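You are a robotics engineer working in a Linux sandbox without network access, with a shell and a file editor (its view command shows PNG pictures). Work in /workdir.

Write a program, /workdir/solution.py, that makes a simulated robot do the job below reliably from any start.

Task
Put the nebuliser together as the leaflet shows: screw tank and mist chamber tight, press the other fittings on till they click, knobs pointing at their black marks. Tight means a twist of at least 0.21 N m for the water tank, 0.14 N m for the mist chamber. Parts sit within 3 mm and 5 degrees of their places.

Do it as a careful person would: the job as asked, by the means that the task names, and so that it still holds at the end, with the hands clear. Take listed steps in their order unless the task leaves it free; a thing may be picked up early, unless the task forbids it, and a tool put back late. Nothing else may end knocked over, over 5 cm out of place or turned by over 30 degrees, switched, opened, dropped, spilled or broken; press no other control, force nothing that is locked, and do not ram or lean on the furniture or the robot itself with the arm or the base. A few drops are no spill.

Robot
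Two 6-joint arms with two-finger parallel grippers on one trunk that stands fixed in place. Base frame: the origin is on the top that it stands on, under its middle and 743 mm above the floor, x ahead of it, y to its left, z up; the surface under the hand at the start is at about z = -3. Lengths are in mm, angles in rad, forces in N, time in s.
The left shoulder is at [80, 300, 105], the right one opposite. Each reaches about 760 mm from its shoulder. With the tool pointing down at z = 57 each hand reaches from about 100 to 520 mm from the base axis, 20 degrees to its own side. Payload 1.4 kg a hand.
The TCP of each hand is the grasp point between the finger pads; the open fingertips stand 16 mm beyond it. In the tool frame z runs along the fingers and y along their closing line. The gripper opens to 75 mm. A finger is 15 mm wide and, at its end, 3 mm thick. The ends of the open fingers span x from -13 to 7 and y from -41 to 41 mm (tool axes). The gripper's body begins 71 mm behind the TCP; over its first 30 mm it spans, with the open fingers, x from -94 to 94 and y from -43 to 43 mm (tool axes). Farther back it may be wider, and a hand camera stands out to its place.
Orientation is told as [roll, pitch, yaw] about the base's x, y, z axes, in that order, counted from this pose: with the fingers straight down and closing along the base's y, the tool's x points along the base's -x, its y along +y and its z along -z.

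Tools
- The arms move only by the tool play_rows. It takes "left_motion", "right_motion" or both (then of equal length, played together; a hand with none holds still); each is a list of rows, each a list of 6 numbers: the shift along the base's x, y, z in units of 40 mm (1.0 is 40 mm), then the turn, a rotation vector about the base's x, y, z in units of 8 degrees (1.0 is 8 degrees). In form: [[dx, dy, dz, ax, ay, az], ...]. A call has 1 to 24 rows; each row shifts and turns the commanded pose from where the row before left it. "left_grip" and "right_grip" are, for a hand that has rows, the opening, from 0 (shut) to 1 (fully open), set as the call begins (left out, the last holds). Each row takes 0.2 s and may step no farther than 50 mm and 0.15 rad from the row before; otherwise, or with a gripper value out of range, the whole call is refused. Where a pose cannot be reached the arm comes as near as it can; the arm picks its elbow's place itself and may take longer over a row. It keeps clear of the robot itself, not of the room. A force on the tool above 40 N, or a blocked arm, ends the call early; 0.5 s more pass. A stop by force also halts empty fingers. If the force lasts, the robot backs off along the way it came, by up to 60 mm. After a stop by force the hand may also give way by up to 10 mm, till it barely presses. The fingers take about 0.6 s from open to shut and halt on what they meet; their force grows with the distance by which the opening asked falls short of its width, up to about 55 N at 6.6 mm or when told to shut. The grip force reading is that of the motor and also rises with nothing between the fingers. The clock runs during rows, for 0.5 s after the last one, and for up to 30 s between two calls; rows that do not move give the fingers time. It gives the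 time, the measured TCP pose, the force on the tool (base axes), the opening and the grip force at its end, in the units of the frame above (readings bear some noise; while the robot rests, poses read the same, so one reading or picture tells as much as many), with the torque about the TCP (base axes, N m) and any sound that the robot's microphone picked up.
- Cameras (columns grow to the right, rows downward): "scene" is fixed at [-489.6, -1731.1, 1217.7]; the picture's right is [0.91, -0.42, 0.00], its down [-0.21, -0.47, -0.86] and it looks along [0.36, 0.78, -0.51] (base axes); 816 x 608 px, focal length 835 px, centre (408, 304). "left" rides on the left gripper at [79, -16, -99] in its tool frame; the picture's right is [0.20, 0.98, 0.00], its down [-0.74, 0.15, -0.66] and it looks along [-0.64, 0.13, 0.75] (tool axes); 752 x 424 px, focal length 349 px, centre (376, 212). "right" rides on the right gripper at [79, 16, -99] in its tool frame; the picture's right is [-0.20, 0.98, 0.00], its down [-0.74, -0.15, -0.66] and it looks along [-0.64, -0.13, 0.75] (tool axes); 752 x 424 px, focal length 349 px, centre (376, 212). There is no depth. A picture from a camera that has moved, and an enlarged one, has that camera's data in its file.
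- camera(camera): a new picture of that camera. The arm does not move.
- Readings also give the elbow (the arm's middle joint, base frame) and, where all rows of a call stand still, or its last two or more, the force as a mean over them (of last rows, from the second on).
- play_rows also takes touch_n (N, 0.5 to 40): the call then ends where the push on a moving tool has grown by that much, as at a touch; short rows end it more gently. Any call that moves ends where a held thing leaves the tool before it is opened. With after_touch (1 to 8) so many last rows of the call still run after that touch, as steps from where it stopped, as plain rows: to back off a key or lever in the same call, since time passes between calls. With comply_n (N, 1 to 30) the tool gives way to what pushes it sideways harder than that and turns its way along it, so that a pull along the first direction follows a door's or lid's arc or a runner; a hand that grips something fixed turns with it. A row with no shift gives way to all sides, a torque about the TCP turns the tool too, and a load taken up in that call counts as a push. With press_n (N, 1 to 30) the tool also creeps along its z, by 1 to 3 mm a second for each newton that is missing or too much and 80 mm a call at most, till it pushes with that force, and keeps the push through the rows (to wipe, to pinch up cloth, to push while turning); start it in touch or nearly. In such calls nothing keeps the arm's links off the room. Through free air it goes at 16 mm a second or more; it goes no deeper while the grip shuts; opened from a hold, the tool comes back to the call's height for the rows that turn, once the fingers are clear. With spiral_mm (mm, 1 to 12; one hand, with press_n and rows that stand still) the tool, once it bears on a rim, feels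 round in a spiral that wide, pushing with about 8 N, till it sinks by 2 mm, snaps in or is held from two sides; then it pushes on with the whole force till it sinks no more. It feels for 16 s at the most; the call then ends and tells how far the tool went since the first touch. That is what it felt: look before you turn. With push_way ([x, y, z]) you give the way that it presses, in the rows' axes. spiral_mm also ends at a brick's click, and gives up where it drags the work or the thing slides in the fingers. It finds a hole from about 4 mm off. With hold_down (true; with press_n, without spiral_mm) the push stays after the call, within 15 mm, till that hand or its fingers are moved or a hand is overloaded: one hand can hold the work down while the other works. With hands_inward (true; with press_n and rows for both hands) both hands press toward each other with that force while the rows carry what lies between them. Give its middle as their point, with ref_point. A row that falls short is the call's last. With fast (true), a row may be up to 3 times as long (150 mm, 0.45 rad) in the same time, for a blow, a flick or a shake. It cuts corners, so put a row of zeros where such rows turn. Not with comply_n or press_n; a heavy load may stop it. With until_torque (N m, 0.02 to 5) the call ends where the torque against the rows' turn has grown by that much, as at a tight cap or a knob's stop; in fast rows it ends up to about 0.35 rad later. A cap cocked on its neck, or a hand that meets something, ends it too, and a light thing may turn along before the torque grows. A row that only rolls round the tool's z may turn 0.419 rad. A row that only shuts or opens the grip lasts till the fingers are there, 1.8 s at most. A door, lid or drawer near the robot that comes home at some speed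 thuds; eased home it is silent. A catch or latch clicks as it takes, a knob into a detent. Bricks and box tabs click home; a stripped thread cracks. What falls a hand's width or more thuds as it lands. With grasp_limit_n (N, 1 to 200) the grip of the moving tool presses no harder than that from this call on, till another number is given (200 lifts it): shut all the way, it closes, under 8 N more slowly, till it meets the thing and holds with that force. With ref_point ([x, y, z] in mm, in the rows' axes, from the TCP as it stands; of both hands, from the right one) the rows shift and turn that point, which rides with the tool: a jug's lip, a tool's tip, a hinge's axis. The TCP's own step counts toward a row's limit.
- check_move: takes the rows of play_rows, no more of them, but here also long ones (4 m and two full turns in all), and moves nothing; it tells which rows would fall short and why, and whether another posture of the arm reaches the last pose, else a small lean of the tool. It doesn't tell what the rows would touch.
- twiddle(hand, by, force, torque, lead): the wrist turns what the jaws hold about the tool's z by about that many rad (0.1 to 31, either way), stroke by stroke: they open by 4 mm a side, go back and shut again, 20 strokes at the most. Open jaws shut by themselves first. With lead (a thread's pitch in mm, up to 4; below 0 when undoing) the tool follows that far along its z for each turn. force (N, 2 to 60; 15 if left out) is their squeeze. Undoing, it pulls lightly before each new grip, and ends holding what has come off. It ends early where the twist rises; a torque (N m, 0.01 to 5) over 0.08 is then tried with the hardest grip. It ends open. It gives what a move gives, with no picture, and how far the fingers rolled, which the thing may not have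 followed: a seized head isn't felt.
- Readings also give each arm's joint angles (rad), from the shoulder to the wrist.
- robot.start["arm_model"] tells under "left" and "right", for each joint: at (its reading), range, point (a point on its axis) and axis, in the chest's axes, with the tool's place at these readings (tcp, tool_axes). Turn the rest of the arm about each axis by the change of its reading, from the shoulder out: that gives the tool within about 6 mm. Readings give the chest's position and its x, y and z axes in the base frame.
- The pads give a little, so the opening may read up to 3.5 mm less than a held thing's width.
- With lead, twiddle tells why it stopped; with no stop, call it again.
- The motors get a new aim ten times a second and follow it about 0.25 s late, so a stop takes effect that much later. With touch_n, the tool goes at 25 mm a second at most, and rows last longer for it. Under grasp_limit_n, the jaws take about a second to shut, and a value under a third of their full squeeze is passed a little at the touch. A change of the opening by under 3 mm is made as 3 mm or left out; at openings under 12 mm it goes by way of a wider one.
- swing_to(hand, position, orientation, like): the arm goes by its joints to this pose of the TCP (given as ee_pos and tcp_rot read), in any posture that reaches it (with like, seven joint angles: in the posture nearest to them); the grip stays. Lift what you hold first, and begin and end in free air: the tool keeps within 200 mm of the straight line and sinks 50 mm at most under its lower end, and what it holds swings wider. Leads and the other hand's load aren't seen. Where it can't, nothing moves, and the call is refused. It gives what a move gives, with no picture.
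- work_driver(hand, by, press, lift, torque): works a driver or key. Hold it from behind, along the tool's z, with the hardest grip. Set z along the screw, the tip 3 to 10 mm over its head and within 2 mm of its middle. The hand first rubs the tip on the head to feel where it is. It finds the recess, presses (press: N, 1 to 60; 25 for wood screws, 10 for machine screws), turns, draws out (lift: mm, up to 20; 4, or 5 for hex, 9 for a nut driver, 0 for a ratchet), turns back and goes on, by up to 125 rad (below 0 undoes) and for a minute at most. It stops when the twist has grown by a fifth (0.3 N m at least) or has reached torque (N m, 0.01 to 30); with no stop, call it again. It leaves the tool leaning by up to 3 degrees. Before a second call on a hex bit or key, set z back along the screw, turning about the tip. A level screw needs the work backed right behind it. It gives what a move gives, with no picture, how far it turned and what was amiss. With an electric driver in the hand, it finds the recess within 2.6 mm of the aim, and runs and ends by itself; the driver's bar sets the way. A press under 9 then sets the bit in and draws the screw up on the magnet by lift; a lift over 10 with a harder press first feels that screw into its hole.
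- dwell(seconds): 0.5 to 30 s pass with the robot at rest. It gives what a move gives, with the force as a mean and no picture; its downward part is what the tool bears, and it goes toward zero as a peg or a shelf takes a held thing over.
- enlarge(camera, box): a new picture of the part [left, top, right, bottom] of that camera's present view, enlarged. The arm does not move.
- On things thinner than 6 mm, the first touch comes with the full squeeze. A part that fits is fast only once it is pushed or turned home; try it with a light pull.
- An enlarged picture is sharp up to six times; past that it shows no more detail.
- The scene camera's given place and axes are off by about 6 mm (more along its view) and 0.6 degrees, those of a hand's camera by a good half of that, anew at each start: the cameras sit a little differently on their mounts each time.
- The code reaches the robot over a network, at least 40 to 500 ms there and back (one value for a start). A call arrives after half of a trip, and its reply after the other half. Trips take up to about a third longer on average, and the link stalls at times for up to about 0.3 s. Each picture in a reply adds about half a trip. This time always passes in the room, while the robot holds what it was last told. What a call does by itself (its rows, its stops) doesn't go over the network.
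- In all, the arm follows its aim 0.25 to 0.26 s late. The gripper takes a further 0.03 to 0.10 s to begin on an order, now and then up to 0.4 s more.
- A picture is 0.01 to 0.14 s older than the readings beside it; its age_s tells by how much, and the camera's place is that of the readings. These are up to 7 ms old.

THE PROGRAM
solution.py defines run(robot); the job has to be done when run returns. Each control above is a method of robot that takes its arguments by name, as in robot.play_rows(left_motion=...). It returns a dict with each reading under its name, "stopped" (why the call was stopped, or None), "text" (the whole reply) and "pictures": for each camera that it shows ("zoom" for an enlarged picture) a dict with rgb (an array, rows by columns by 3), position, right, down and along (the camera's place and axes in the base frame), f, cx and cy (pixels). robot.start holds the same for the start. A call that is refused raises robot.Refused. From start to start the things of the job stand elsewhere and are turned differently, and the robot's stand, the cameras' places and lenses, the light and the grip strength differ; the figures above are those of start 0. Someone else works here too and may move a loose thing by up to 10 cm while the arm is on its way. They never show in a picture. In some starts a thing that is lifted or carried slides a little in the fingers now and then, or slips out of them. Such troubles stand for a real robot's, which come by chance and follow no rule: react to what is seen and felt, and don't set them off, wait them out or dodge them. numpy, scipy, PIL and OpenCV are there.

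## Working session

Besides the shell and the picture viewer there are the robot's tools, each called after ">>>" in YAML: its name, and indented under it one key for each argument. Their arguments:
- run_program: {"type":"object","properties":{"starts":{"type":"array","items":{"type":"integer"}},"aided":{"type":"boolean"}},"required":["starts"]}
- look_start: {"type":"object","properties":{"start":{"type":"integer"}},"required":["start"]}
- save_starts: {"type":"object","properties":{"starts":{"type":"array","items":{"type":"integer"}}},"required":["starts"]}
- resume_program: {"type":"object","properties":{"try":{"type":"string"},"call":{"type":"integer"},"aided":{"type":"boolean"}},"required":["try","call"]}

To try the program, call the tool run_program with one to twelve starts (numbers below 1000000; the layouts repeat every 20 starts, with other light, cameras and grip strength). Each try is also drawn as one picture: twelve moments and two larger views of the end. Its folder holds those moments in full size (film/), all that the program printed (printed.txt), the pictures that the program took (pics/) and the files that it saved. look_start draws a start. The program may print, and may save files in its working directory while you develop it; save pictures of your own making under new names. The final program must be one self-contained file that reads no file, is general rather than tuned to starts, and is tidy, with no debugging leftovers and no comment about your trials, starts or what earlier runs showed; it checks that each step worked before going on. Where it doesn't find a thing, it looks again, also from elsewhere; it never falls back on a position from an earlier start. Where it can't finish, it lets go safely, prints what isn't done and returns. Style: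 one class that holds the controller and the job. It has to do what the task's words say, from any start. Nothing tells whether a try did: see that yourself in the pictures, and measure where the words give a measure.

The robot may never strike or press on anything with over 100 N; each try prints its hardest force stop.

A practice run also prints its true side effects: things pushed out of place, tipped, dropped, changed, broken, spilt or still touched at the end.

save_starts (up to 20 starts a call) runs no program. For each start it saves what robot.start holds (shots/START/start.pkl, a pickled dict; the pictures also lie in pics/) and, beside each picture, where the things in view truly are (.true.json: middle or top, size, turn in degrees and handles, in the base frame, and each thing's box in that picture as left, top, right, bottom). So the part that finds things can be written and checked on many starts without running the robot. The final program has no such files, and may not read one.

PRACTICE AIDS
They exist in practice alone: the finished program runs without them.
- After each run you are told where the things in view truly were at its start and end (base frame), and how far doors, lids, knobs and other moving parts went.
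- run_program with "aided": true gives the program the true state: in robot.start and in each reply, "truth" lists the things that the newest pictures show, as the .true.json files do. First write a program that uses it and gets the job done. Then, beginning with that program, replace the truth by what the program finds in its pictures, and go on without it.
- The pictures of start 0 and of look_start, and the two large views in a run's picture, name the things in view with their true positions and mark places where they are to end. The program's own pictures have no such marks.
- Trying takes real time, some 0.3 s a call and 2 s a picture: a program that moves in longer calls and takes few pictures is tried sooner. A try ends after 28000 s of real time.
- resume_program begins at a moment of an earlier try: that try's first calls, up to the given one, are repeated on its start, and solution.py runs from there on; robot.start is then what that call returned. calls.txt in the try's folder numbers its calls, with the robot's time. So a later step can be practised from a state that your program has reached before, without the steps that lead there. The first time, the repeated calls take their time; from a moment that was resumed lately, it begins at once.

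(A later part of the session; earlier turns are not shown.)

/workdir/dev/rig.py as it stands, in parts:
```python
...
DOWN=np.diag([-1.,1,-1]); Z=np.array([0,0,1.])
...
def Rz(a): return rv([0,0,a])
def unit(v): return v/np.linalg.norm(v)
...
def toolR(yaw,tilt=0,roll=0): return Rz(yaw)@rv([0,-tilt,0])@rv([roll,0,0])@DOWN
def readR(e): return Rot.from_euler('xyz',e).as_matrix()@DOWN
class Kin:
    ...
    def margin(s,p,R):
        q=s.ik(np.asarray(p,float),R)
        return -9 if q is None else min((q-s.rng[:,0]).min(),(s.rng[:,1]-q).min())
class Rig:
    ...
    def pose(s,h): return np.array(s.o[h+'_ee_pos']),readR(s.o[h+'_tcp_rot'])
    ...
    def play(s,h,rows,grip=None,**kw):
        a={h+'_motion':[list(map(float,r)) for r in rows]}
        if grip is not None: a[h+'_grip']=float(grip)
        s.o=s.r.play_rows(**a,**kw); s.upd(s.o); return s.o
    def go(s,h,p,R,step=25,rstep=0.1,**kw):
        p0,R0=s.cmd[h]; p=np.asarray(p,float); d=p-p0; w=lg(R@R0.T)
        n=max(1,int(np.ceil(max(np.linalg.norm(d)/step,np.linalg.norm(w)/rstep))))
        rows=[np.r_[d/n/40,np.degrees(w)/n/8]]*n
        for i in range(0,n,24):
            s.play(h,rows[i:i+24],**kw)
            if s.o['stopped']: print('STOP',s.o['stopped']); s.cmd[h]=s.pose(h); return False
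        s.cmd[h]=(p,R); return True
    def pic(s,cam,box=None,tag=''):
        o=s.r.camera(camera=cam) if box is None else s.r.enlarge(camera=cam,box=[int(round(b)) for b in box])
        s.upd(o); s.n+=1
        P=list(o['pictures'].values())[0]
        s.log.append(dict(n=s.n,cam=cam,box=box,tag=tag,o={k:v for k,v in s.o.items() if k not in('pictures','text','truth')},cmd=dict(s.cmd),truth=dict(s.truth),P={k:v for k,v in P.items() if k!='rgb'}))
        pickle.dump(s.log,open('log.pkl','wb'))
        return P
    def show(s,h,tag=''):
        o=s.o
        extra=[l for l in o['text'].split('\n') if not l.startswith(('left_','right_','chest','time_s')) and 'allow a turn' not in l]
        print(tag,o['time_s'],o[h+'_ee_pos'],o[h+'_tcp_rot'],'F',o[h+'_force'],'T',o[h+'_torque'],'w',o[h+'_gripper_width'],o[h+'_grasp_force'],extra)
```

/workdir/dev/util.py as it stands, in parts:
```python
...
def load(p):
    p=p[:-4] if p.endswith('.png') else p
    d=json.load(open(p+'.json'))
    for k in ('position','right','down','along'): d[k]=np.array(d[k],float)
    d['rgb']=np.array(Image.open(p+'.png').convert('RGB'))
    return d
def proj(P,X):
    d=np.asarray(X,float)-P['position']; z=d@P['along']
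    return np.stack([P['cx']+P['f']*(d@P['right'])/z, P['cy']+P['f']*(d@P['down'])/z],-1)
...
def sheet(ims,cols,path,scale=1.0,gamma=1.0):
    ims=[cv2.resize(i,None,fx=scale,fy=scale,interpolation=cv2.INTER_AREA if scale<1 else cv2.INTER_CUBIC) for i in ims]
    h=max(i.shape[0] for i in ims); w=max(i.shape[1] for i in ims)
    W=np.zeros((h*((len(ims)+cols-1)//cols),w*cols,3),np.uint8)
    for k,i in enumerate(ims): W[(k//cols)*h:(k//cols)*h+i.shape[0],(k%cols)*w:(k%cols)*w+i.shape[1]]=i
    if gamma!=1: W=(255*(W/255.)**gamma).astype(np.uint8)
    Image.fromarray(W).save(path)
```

```bash
cd /workdir && cat >> dev/rig.py <<'EOF'
CAM={'left':(np.array([79.,-16.4,-99]),np.array([[0.2026,0.9793,0],[-0.738,0.1528,-0.6572],[-0.6436,0.1331,0.7537]])),
     'right':(np.array([79.,16.4,-99]),np.array([[-0.2026,0.9793,0],[-0.738,-0.1528,-0.6572],[-0.6436,-0.1331,0.7537]]))}
def camof(h,p,R,f=349.2):
    c,A=CAM[h]; return dict(position=p+R@c,right=R@A[0],down=R@A[1],along=R@A[2],f=f,cx=376,cy=212)
def pj(P,X):
    d=np.asarray(X,float)-P['position']; z=d@P['along']
    return np.stack([P['cx']+P['f']*(d@P['right'])/z, P['cy']+P['f']*(d@P['down'])/z],-1)
def corners(t,grow=0):
    s=np.array(t['size'])/2+grow
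    return np.array([np.array(t['centre'])+Rz(np.radians(t['yaw']))@(s*[a,b,c]) for a in(-1,1) for b in(-1,1) for c in(-1,1)])
def boxof(P,X,pad=0):
    uv=pj(P,X); W,H=2*P['cx'],2*P['cy']; lo=uv.min(0)-pad; hi=uv.max(0)+pad
    return [np.clip(lo[0],0,W-20),np.clip(lo[1],0,H-20),np.clip(hi[0],20,W),np.clip(hi[1],20,H)]
EOF
cat > solution.py <<'EOF'
import sys; sys.path.insert(0,'/workdir/dev')
from rig import *
def run(robot):
    g=Rig(robot); T=dict(g.truth); S=robot.start['pictures']['scene']
    for n,t in T.items():
        if 'tray' in n or 'leaf' in n: continue
        g.pic('scene',boxof(S,corners(t,5),20 if 'unit' in n else 25),n)
    rng=np.random.default_rng(0); U=np.array(T['nebuliser unit']['centre'])+[0,0,20]
    for h in ('left','right'):
        home=g.cmd[h]; base=g.k[h].P[0]
        names=['dose cup','mist baffle','water tank','mist chamber','pleated tube'] if h=='left' else ['air filter','mouthpiece','filter cover','battery pack','mist knob']
        for n in names:
            c=np.array(T[n]['centre']); az=np.arctan2(*(c-base)[1::-1])
            for tilt,z,back in ((0,100,0),(0.35,105,50)):
                p=np.array([c[0],c[1],z])-Rz(az)@[back,0,0]; R=toolR(az,tilt)
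                if g.k[h].margin(p,R)<0: R=toolR(az,tilt+.1)
                if g.k[h].margin(p,R)<0 or np.linalg.norm((p-base)[:2])<190: continue
                g.go(h,p,R); g.pic(h,boxof(camof(h,*g.pose(h)),corners(T[n],0),25),n)
        az=np.arctan2(*(U-base)[1::-1]); n=0
        g.go(h,g.cmd[h][0]+[0,0,40],g.cmd[h][1])
        while n<24:
            R=toolR(az+rng.uniform(-1.3,1.3),rng.uniform(-0.2,0.55),rng.uniform(-.25,.25))
            c,A=CAM[h]; p=U+rng.uniform(-20,20,3)-R@A[2]*rng.uniform(190,330)-R@c
            if p[2]<105 or g.k[h].margin(p,R)<0.03 or np.linalg.norm((p-base)[:2])<200 or (p+R@c)[0]>420: continue
            g.go(h,p,R); n+=1
            g.pic(h,boxof(camof(h,*g.pose(h)),corners(T['nebuliser unit'],0),15),'cal')
        g.pic(h,None,'full')
        g.go(h,*home)
EOF
```

```text
(no output)
```

>>> run_program:
  starts: [2,9]
  aided: true

```text
start 2: the program ran to its end; ended at 192 s after 150 calls; force stops 0; side effects: none; picture: runs/006_start2/film.png
truly, at the start (base frame, mm): nebuliser unit middle [258.0, 79.0, 33.0], turned 49.0 degrees; dose cup middle [318.0, 302.0, 21.0], turned -103.0 degrees; mist baffle middle [395.0, 350.0, 29.0], turned -103.0 degrees; air filter middle [216.0, -178.0, 15.0], turned -103.0 degrees; water tank middle [471.0, 394.0, 23.0], turned -103.0 degrees; mist chamber middle [347.0, 427.0, 35.0], turned -103.0 degrees; pleated tube middle [444.0, 273.0, 25.0], turned -103.0 degrees; mouthpiece middle [345.0, -142.0, 18.0], turned -103.0 degrees; filter cover middle [241.0, -113.0, 17.0], turned -103.0 degrees; battery pack middle [327.0, -259.0, 27.0], turned -83.0 degrees; timer knob middle [189.0, -243.0, 10.0], turned -78.0 degrees; mist knob middle [257.0, -256.0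, 10.0], turned -138.0 degrees; chamber tray middle [394.0, 345.0, 5.0], turned -103.0 degrees; controls tray middle [274.0, -191.0, 3.0], turned -103.0 degrees; nebuliser leaflet middle [576.0, 44.0, 129.0], turned -102.0 degrees
truly, at the end (base frame, mm): nebuliser unit middle [258.0, 79.0, 33.0], turned 49.0 degrees; dose cup middle [318.0, 302.0, 21.0], turned -103.0 degrees; mist baffle middle [395.0, 350.0, 29.0], turned -103.0 degrees; air filter middle [216.0, -178.0, 15.0], turned -103.0 degrees; water tank middle [471.0, 394.0, 23.0], turned -103.0 degrees; mist chamber middle [347.0, 427.0, 35.0], turned -103.0 degrees; pleated tube middle [444.0, 273.0, 25.0], turned -103.0 degrees; mouthpiece middle [345.0, -142.0, 18.0], turned -103.0 degrees; filter cover middle [241.0, -113.0, 17.0], turned -103.0 degrees; battery pack middle [327.0, -259.0, 27.0], turned -83.0 degrees; timer knob middle [189.0, -243.0, 10.0], turned -78.0 degrees; mist knob middle [257.0, -256.0, 10.0], turned -138.0 degrees; chamber tray middle [394.0, 345.0, 5.0], turned -103.0 degrees; controls tray middle [274.0, -191.0, 3.0], turned -103.0 degrees; nebuliser leaflet middle [576.0, 44.0, 129.0], turned -102.0 degrees

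start 9: the program ran to its end; ended at 188 s after 149 calls; force stops 0; side effects: none; picture: runs/006_start9/film.png
truly, at the start (base frame, mm): nebuliser unit middle [323.0, 18.0, 33.0], turned -2.0 degrees; dose cup middle [317.0, 298.0, 22.0], turned -97.0 degrees; mist baffle middle [384.0, 350.0, 30.0], turned -97.0 degrees; air filter middle [237.0, -211.0, 17.0], turned -97.0 degrees; water tank middle [450.0, 396.0, 24.0], turned -97.0 degrees; mist chamber middle [332.0, 416.0, 35.0], turned -97.0 degrees; pleated tube middle [435.0, 283.0, 25.0], turned -97.0 degrees; mouthpiece middle [367.0, -160.0, 19.0], turned -97.0 degrees; filter cover middle [256.0, -141.0, 19.0], turned -97.0 degrees; battery pack middle [361.0, -283.0, 28.0], turned -77.0 degrees; mist knob middle [288.0, -288.0, 12.0], turned -132.0 degrees; chamber tray middle [383.0, 345.0, 7.0], turned -97.0 degrees; controls tray middle [298.0, -219.0, 6.0], turned -97.0 degrees; nebuliser leaflet middle [583.0, 96.0, 132.0], turned -99.0 degrees
truly, at the end (base frame, mm): nebuliser unit middle [323.0, 18.0, 33.0], turned -2.0 degrees; dose cup middle [317.0, 298.0, 22.0], turned -97.0 degrees; mist baffle middle [384.0, 350.0, 30.0], turned -97.0 degrees; air filter middle [237.0, -211.0, 17.0], turned -97.0 degrees; water tank middle [450.0, 396.0, 24.0], turned -97.0 degrees; mist chamber middle [332.0, 416.0, 35.0], turned -97.0 degrees; pleated tube middle [435.0, 283.0, 25.0], turned -97.0 degrees; mouthpiece middle [367.0, -160.0, 19.0], turned -97.0 degrees; filter cover middle [256.0, -141.0, 19.0], turned -97.0 degrees; battery pack middle [361.0, -283.0, 28.0], turned -77.0 degrees; timer knob middle [216.0, -281.0, 12.0], turned -72.0 degrees; mist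 knob middle [288.0, -288.0, 12.0], turned -132.0 degrees; chamber tray middle [383.0, 345.0, 7.0], turned -97.0 degrees; controls tray middle [298.0, -219.0, 6.0], turned -97.0 degrees; nebuliser leaflet middle [583.0, 96.0, 132.0], turned -99.0 degrees
```

```bash
cd /workdir/dev && cat >> util.py <<'EOF'
import pickle
def runlog(run):
    L=pickle.load(open(f'/workdir/runs/{run}/log.pkl','rb'))
    fs=[f for f in sorted(glob.glob(f'/workdir/runs/{run}/pics/*.png')) if '/000_' not in f]
    assert len(fs)==len(L),(len(fs),len(L))
    for e,f in zip(L,fs): e['file']=f; e['P']['rgb']=np.array(Image.open(f).convert('RGB'))
    return L
EOF
python3 -c "
from util import *
L=runlog('006_start2')
print([(i,e['cam'][0],e['tag']) for i,e in enumerate(L) if e['tag']!='cal'], L[-1]['file'])
sheet([e['P']['rgb'] for e in L if e['cam']!='scene' and e['tag'] not in('cal',)]+[L[30]['P']['rgb'],L[33]['P']['rgb']],4,'../pics/a.png',0.6,0.7)
"
```

```text
[(0, 's', 'nebuliser unit'), (1, 's', 'dose cup'), (2, 's', 'mist baffle'), (3, 's', 'air filter'), (4, 's', 'water tank'), (5, 's', 'mist chamber'), (6, 's', 'pleated tube'), (7, 's', 'mouthpiece'), (8, 's', 'filter cover'), (9, 's', 'battery pack'), (10, 's', 'timer knob'), (11, 's', 'mist knob'), (12, 'l', 'dose cup'), (13, 'l', 'dose cup'), (14, 'l', 'mist baffle'), (15, 'l', 'mist baffle'), (16, 'l', 'water tank'), (17, 'l', 'water tank'), (18, 'l', 'mist chamber'), (19, 'l', 'mist chamber'), (20, 'l', 'pleated tube'), (21, 'l', 'pleated tube'), (46, 'l', 'full'), (47, 'r', 'air filter'), (48, 'r', 'mouthpiece'), (49, 'r', 'mouthpiece'), (50, 'r', 'filter cover'), (51, 'r', 'filter cover'), (52, 'r', 'battery pack'), (53, 'r', 'battery pack'), (54, 'r', 'mist knob'), (79, 'r', 'full')] /workdir/runs/006_start2/pics/175_right.png
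```

View /workdir/pics/a.png

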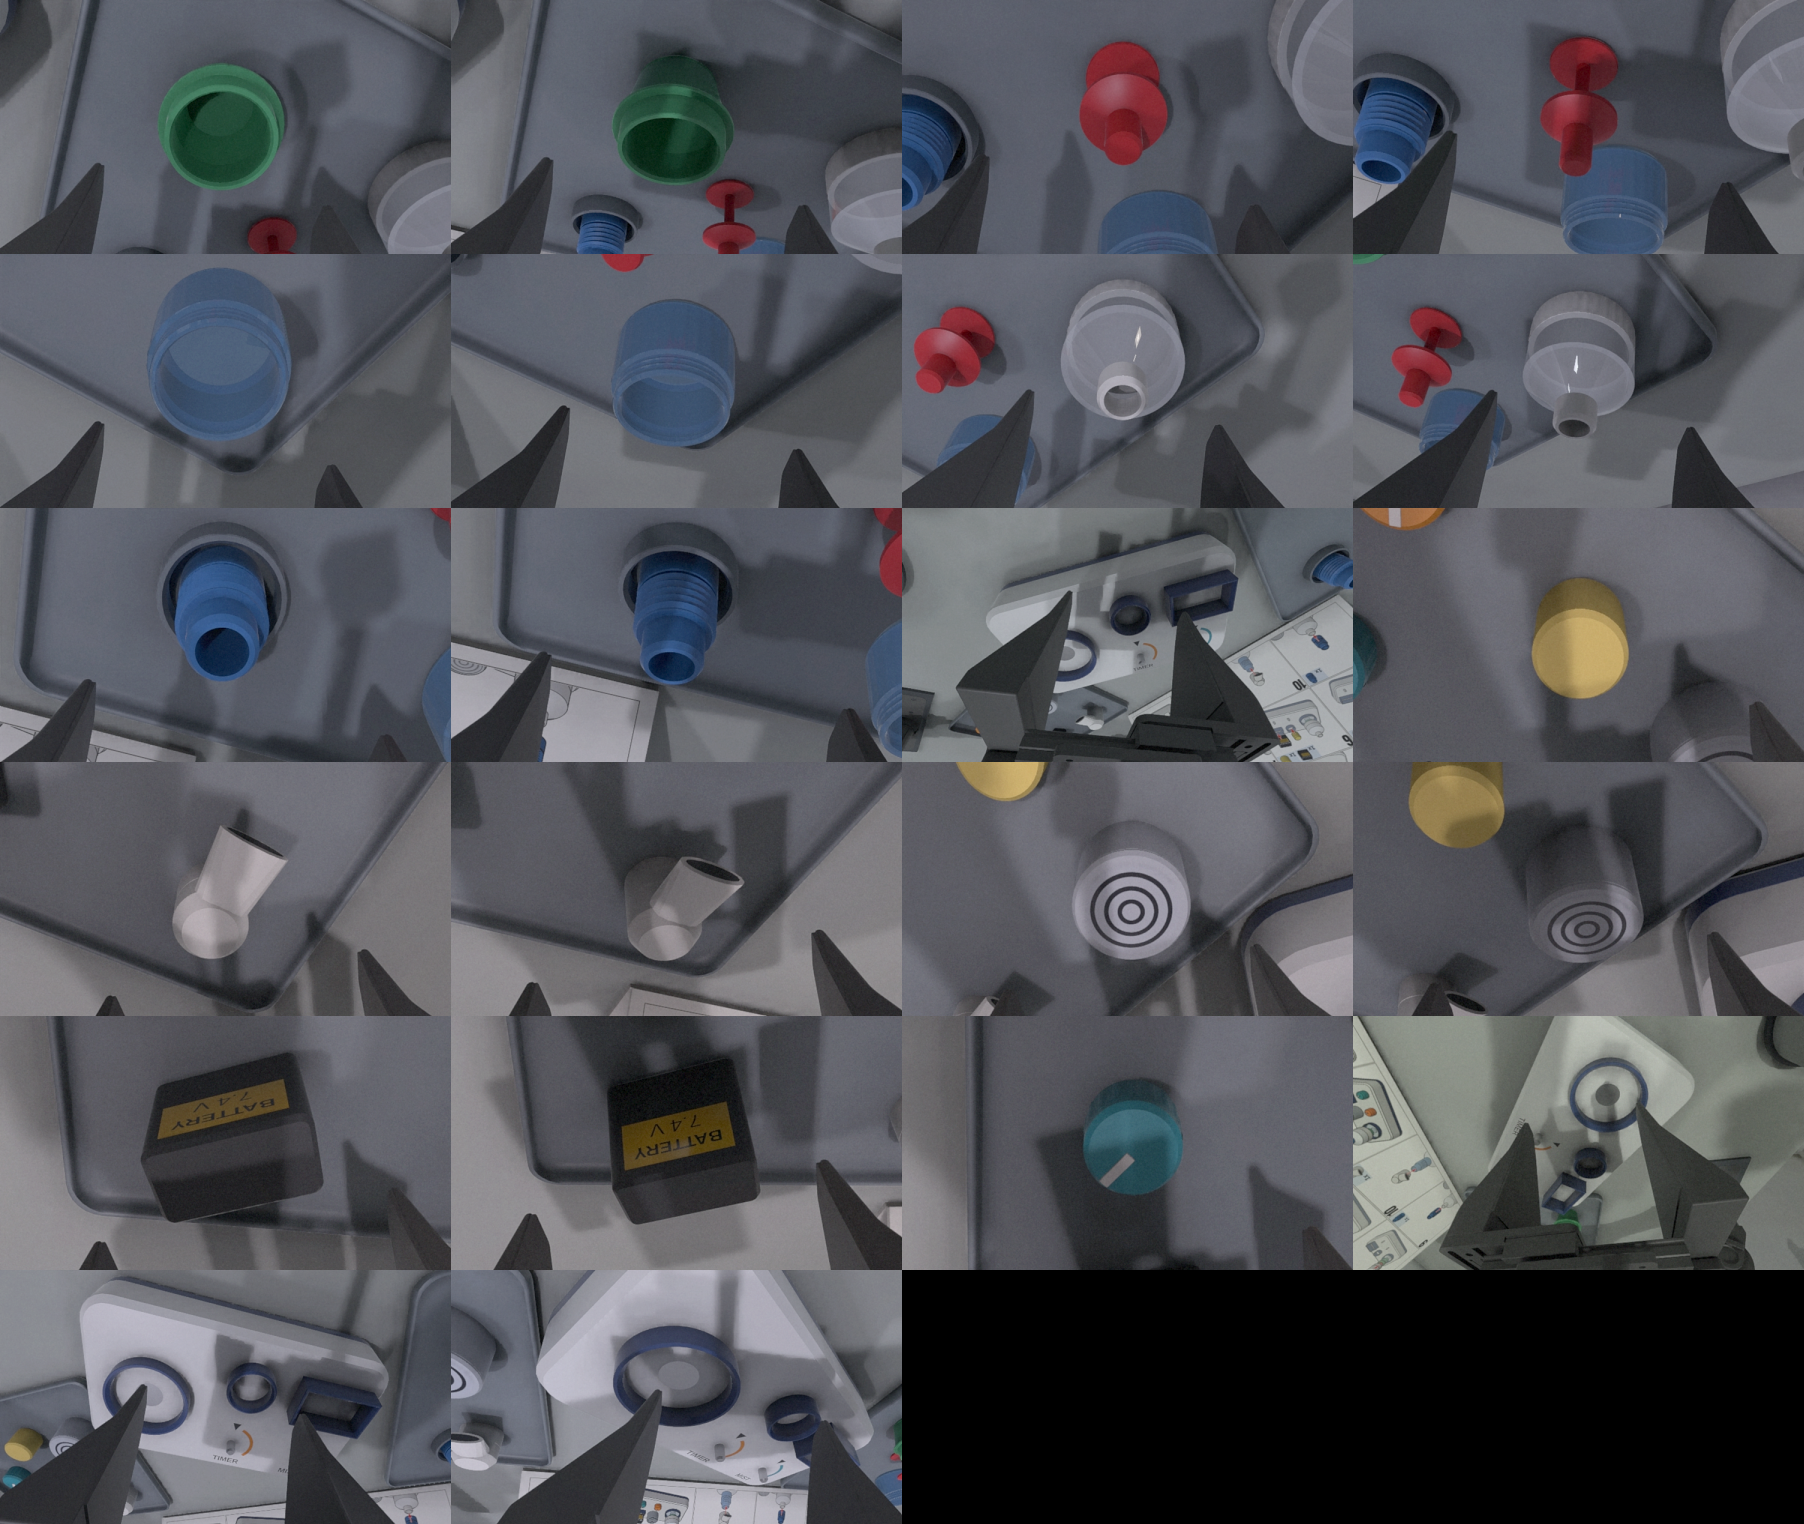

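```bash
cd /workdir/dev && python3 -c "
from util import *
from rig import Rz
L=runlog('006_start2'); e=L[0]; t=e['truth']['nebuliser unit']; s=t['size'][0]/230
S=5
u,v=np.meshgrid(np.arange(-135,135,1/S),np.arange(90,-90,-1/S))
X=(np.stack([u,v,u*0+52],-1)*s)@Rz(np.radians(t['yaw'])).T+[t['centre'][0],t['centre'][1],t['foot_top_z'][0]]
uv=proj(e['P'],X).astype(np.float32); im=cv2.remap(e['P']['rgb'],uv[...,0],uv[...,1],cv2.INTER_CUBIC)
im=(255*(im/255.)**.6).astype(np.uint8)
for x in range(-130,131,10):
  for y in range(-80,81,10):
    cv2.circle(im,((x+135)*S,(90-y)*S),3 if x%50==0 and y%50==0 else 1,(255,0,0),-1)
Image.fromarray(im).save('../pics/a.png')
sheet([L[i]['P']['rgb'][70:540,200:620] for i in range(1,11)],5,'../pics/b.png',0.9,0.65)
"
```

```text
(no output)
```

View /workdir/pics/a.png

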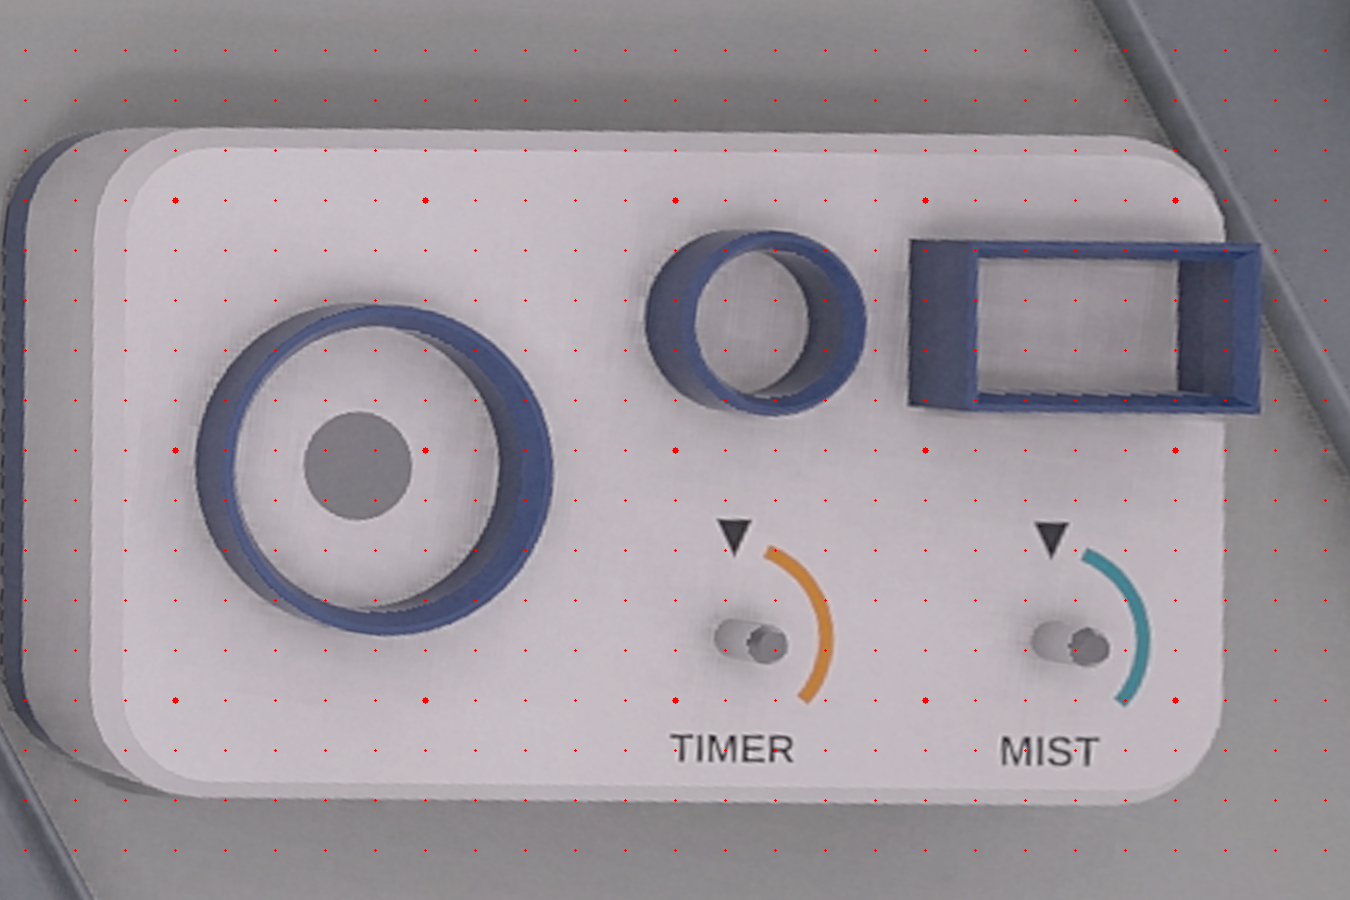

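```bash
cd /workdir/dev && python3 -c "
from util import *
from rig import Rz
L=runlog('006_start2'); ims=[]
for i in (1,2,4,5,6,7):
    e=L[i]; t=e['truth'][e['tag']]; s=247/230; S=7
    c=np.array([t['centre'][0],t['centre'][1],t['foot_top_z'][0]])
    d=c-e['P']['position']; el=np.arctan2(-d[2],np.hypot(*d[:2])); az=np.arctan2(d[1],d[0]); print(e['tag'],np.degrees(el),np.sin(el),np.cos(el),np.degrees(az))
    ex=Rz(az)@[0,-1,0]; ey=Rz(az)@[np.sin(el),0,np.cos(el)]
    u,v=np.meshgrid(np.arange(-40,40,1/S),np.arange(55,-35,-1/S))
    uv=proj(e['P'],c+s*(u[...,None]*ex+v[...,None]*ey)).astype(np.float32); im=cv2.remap(e['P']['rgb'],uv[...,0],uv[...,1],cv2.INTER_CUBIC)
    im=(255*(im/255.)**.6).astype(np.uint8)
    for x in range(-40,41,10):
      for y in range(-30,61,10):
        cv2.circle(im,((x+40)*S,(55-y)*S),3 if x==0 and y==0 else 1,(255,255,0),-1)
    ims.append(im)
sheet(ims,3,'../pics/a.png')
"
```

```text
dose cup 50.75058084194088 0.7743990581586536 0.6326974780438043 51.50130725985721
mist baffle 47.58311722565079 0.7382566186297159 0.6745199515577119 49.361278106064496
water tank 44.79244002879279 0.704540578533708 0.7096637042990067 47.50760291460558
mist chamber 46.493902128100736 0.7253011067434398 0.6884317718966356 55.24010937797302
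pleated tube 48.35290879002383 0.7472521592473499 0.6645406010923435 43.03000251428679
mouthpiece 60.88195858358489 0.8736190414056839 0.4866104915570706 14.644200315504893
```

View /workdir/pics/a.png

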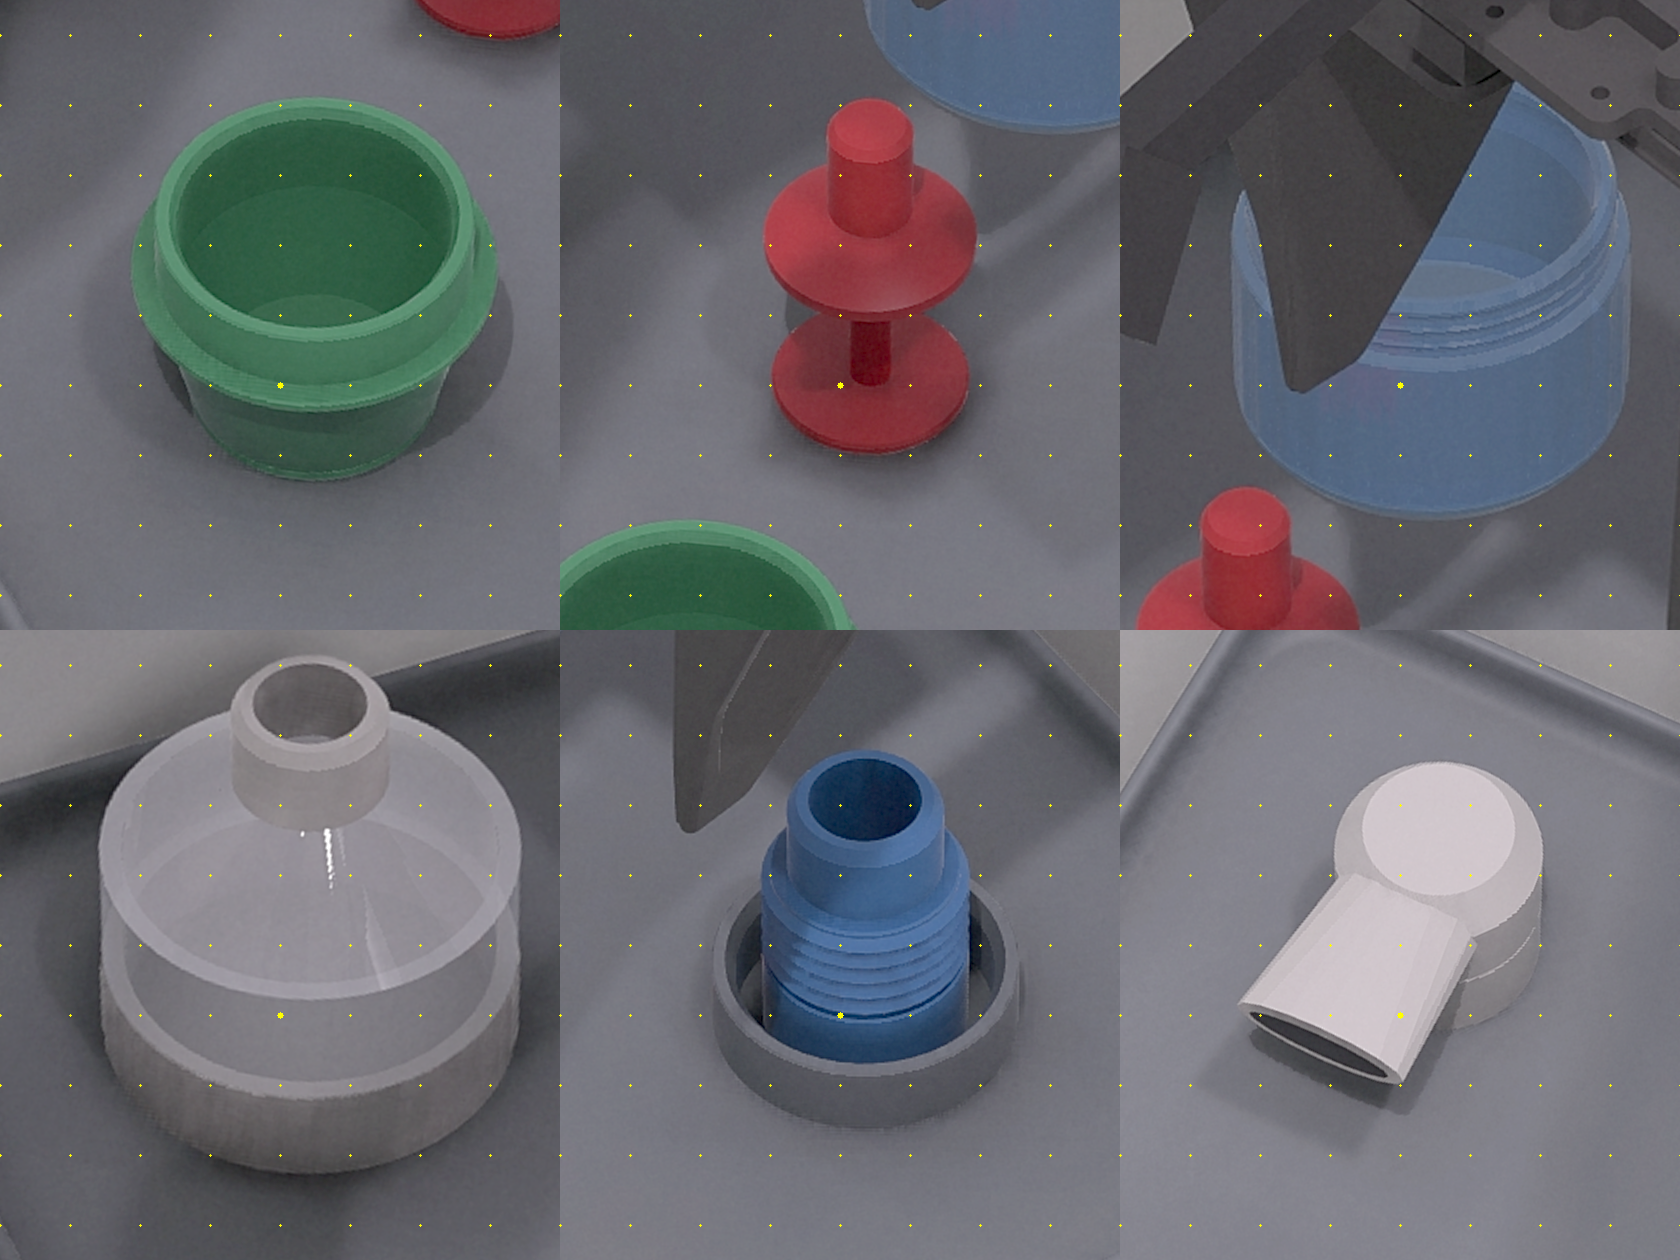

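```bash
cd /workdir && cat > solution.py <<'EOF'
import sys; sys.path.insert(0,'/workdir/dev')
from rig import *
def run(robot):
    g=Rig(robot); S=robot.start['pictures']['scene']
    for h in ('left','right'):
        for w in (1,0.5,0):
            g.play(h,[[0]*6]*3,grip=w); g.pic(h,None,'w'); g.show(h)
        g.play(h,[[0]*6]*3,grip=1)
    h='right'; p=np.array([330,-60,290.]); v=unit(p-S['position']); az=np.arctan2(v[1],v[0])
    z=Rz(az)@[0,1,0]
    for name,R in (('side',np.array([np.cross(v,z),v,z]).T),('side2',np.array([np.cross(-v,z),-v,z]).T),('front',np.array([v,np.cross(z,v),z]).T),('back',np.array([-v,np.cross(z,-v),z]).T)):
        print(name,g.k[h].margin(p,R))
        if g.k[h].margin(p,R)>0:
            g.o=robot.swing_to(hand=h,position=list(p),orientation=list(Rot.from_matrix(R@DOWN).as_euler('xyz')))
            pp,RR=g.pose(h)
            g.pic('scene',boxof(S,[pp-RR[:,2]*60],95),name)
EOF
```

```text
(no output)
```

>>> run_program:
  starts: [2]
  aided: true

```text
start 2: the program ran to its end; ended at 13 s after 14 calls; force stops 0; side effects: none; picture: runs/007_start2/film.png
truly, at the start (base frame, mm): nebuliser unit middle [258.0, 79.0, 33.0], turned 49.0 degrees; dose cup middle [318.0, 302.0, 21.0], turned -103.0 degrees; mist baffle middle [395.0, 350.0, 29.0], turned -103.0 degrees; air filter middle [216.0, -178.0, 15.0], turned -103.0 degrees; water tank middle [471.0, 394.0, 23.0], turned -103.0 degrees; mist chamber middle [347.0, 427.0, 35.0], turned -103.0 degrees; pleated tube middle [444.0, 273.0, 25.0], turned -103.0 degrees; mouthpiece middle [345.0, -142.0, 18.0], turned -103.0 degrees; filter cover middle [241.0, -113.0, 17.0], turned -103.0 degrees; battery pack middle [327.0, -259.0, 27.0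], turned -83.0 degrees; timer knob middle [189.0, -243.0, 10.0], turned -78.0 degrees; mist knob middle [257.0, -256.0, 10.0], turned -138.0 degrees; chamber tray middle [394.0, 345.0, 5.0], turned -103.0 degrees; controls tray middle [274.0, -191.0, 3.0], turned -103.0 degrees; nebuliser leaflet middle [576.0, 44.0, 129.0], turned -102.0 degrees
truly, at the end (base frame, mm): nebuliser unit middle [258.0, 79.0, 33.0], turned 49.0 degrees; dose cup middle [318.0, 302.0, 21.0], turned -103.0 degrees; mist baffle middle [395.0, 350.0, 29.0], turned -103.0 degrees; air filter middle [216.0, -178.0, 15.0], turned -103.0 degrees; water tank middle [471.0, 394.0, 23.0], turned -103.0 degrees; mist chamber middle [347.0, 427.0, 35.0], turned -103.0 degrees; pleated tube middle [444.0, 273.0, 25.0], turned -103.0 degrees; mouthpiece middle [345.0, -142.0, 18.0], turned -103.0 degrees; filter cover middle [241.0, -113.0, 17.0], turned -103.0 degrees; battery pack middle [327.0, -259.0, 27.0], turned -83.0 degrees; timer knob middle [189.0, -243.0, 10.0], turned -78.0 degrees; mist knob middle [257.0, -256.0, 10.0], turned -138.0 degrees; chamber tray middle [394.0, 345.0, 5.0], turned -103.0 degrees; controls tray middle [274.0, -191.0, 3.0], turned -103.0 degrees; nebuliser leaflet middle [576.0, 44.0, 129.0], turned -102.0 degrees
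 1.2 [394.5, 294.3, 115.2] [-0.012, 0.023, 0.003] F [-0.1, 0.2, 0.1] T [-0.06, 0.01, -0.03] w 74.9 0.1 []
 2.9 [394.5, 294.2, 115.2] [-0.012, 0.023, 0.003] F [0.0, 0.0, -0.4] T [0.01, -0.03, -0.01] w 38.1 0.0 []
 4.5 [394.5, 294.1, 115.2] [-0.012, 0.023, 0.003] F [0.4, -0.1, -0.7] T [0.04, 0.0, 0.02] w 0.0 42.6 []
 7.6 [398.8, -294.3, 120.0] [0.014, 0.022, 0.015] F [0.1, -0.4, -0.3] T [-0.02, 0.03, -0.04] w 74.9 0.1 []
 9.3 [398.8, -294.2, 120.0] [0.014, 0.022, 0.015] F [0.5, -0.7, 0.2] T [0.0, 0.0, -0.02] w 38.1 0.0 []
 10.9 [398.8, -294.1, 120.0] [0.014, 0.022, 0.015] F [-0.1, -0.3, -0.2] T [0.01, 0.03, 0.01] w 0.0 42.4 []
side -1.067911586670146
side2 -1.4654147696027453
front -1.305978292593034
back -1.206712142205385
```

```bash
cd /workdir/dev && python3 -c "
from util import *
from rig import *
L=runlog('007_start2'); ims=[]
for e in L[6:]:
    p=np.array(e['o']['right_ee_pos']); R=readR(e['o']['right_tcp_rot']); S=3
    u,v=np.meshgrid(np.arange(-190,40,1/S),np.arange(130,-130,-1/S))
    uv=proj(e['P'],p+u[...,None]*R[:,2]+v[...,None]*R[:,0 if 'side' in e['tag'] else 1]).astype(np.float32); im=cv2.remap(e['P']['rgb'],uv[...,0],uv[...,1],cv2.INTER_CUBIC)
    im=(255*(im/255.)**.5).astype(np.uint8)
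    for x in range(-190,41,10):
      for y in range(-130,131,10):
        cv2.circle(im,((x+190)*S,(130-y)*S),3 if x%50==0 and y%50==0 else 0,(255,255*(x!=0 or y!=0),0),-1)
    ims.append(im); print(e['tag'])
sheet(ims,3,'../pics/a.png')
sheet([L[i]['P']['rgb'] for i in (0,3,2,5)],2,'../pics/b.png',1,0.6)
"
```

```text
Traceback (most recent call last):
  File "<string>", line 14, in <module>
    sheet(ims,3,'../pics/a.png')
    ~~~~~^^^^^^^^^^^^^^^^^^^^^^^
  File "/workdir/dev/util.py", line 19, in sheet
    h=max(i.shape[0] for i in ims); w=max(i.shape[1] for i in ims)
ValueError: max() iterable argument is empty
```

View /workdir/pics/a.png

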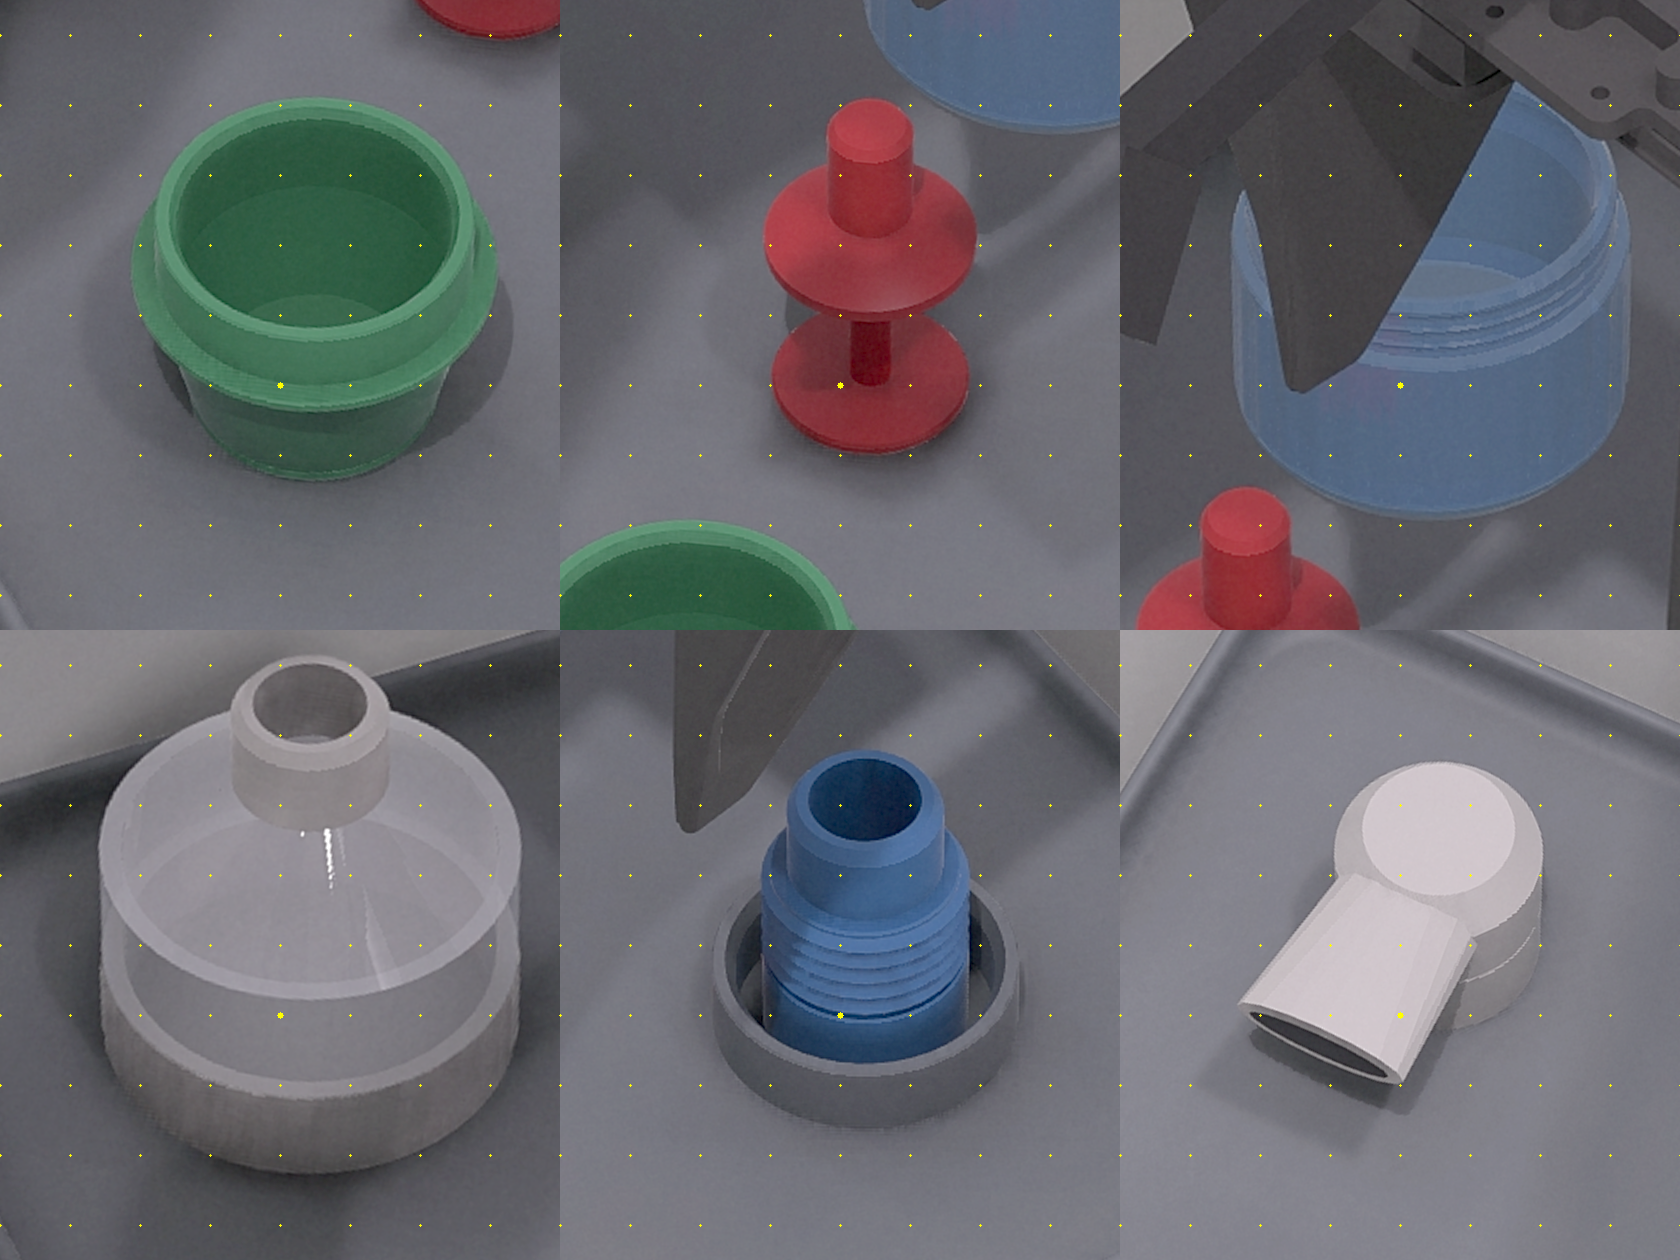

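View /workdir/pics/b.png

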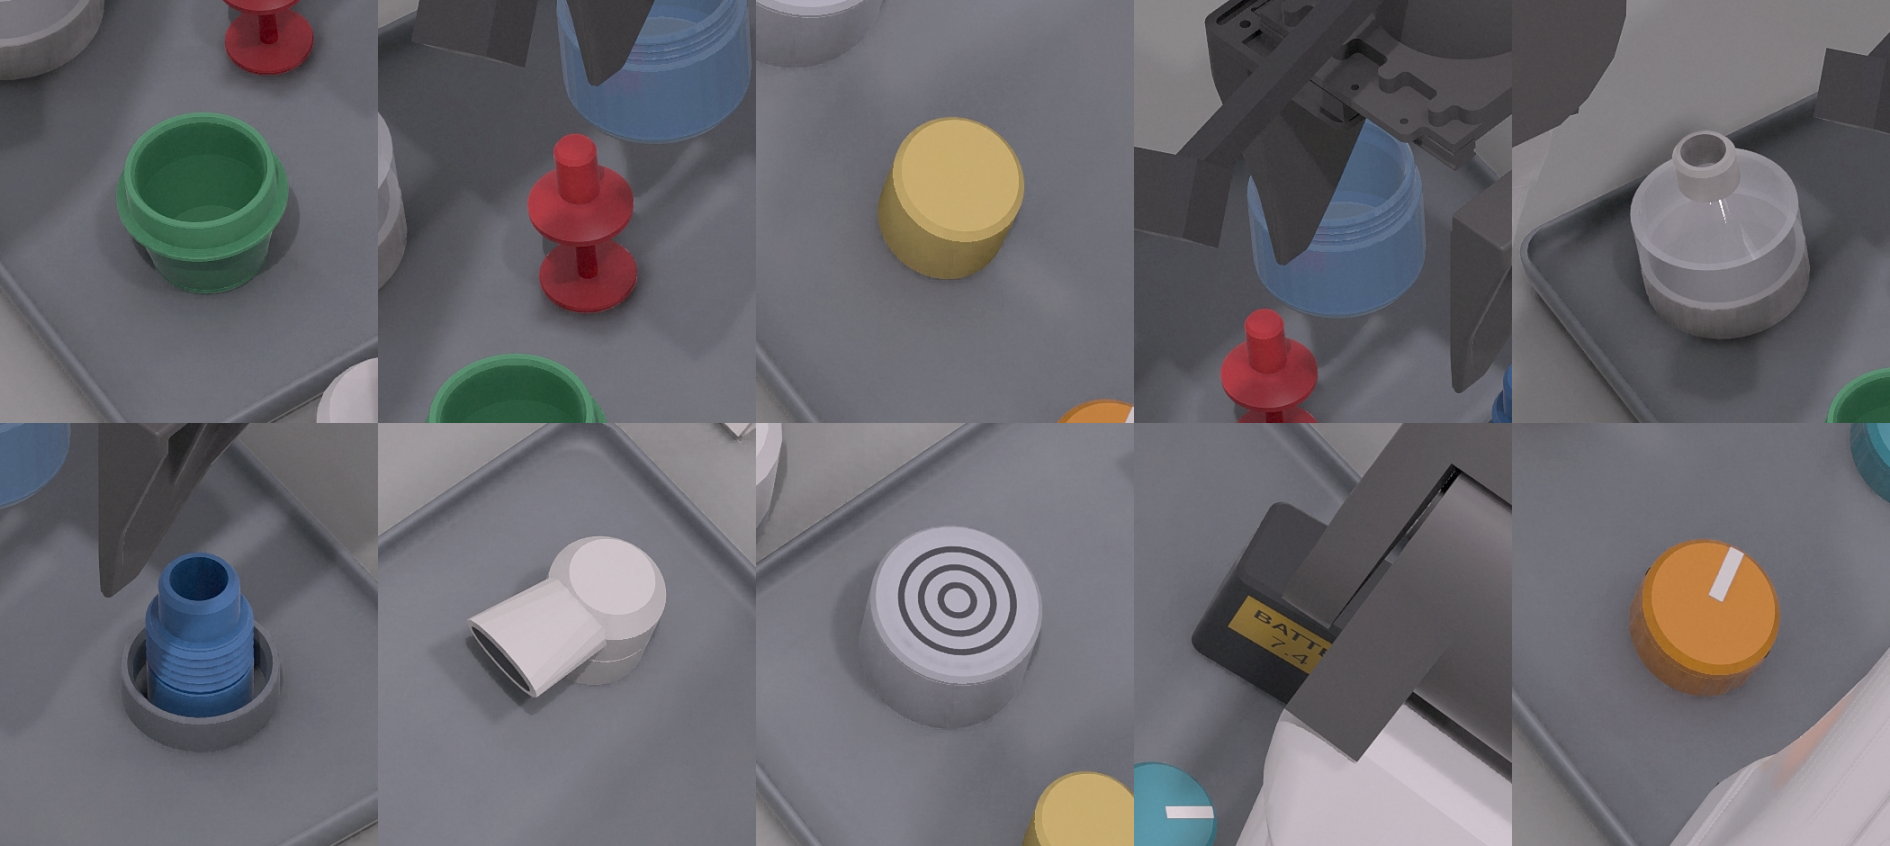

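```bash
cd /workdir && cat > solution.py <<'EOF'
import sys; sys.path.insert(0,'/workdir/dev')
from rig import *
def run(robot):
    g=Rig(robot); S=robot.start['pictures']['scene']
    h='right'; rng=np.random.default_rng(0)
    for name in ('side','side2','front','back'):
        best=(0.05,None,None)
        for i in range(400):
            p=rng.uniform([250,-450,230],[420,-120,330]); v=unit(p-S['position']); z=unit(np.cross(v,rng.normal(size=3)))
            if z[2]>0.2: continue
            R=np.array({'side':[np.cross(v,z),v,z],'side2':[np.cross(-v,z),-v,z],'front':[v,np.cross(z,v),z],'back':[-v,np.cross(z,-v),z]}[name]).T
            m=g.k[h].margin(p,R)
            if m>best[0]: best=(m,p,R)
        m,p,R=best; print(name,m)
        if p is not None:
            try: g.o=robot.swing_to(hand=h,position=list(p),orientation=list(Rot.from_matrix(R@DOWN).as_euler('xyz')))
            except robot.Refused as e: print(e); continue
            pp,RR=g.pose(h)
            g.pic('scene',boxof(S,[pp-RR[:,2]*60],150*S['f']/np.linalg.norm(pp-S['position'])),name)
EOF
cat > dev/t_side.py <<'EOF'
from util import *
from rig import *
import sys
L=runlog(sys.argv[1]); ims=[]
for e in L:
    p=np.array(e['o']['right_ee_pos']); R=readR(e['o']['right_tcp_rot']); S=3
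    u,v=np.meshgrid(np.arange(-170,30,1/S),np.arange(110,-110,-1/S))
    uv=proj(e['P'],p+u[...,None]*R[:,2]+v[...,None]*R[:,0 if 'side' in e['tag'] else 1]).astype(np.float32); im=cv2.remap(e['P']['rgb'],uv[...,0],uv[...,1],cv2.INTER_CUBIC)
    im=(255*(im/255.)**.5).astype(np.uint8)
    for x in range(-170,31,10):
      for y in range(-110,111,10):
        cv2.circle(im,((x+170)*S,(110-y)*S),3 if x%50==0 and y%50==0 else 0,(255,255*(x!=0 or y!=0),0),-1)
    ims.append(im); print(e['tag'])
sheet(ims[:3],3,'../pics/a.png')
L=runlog('007_start2')
sheet([L[i]['P']['rgb'][120:] for i in (0,3,2,5)],2,'../pics/b.png',1,0.6)
EOF
```

```text
(no output)
```

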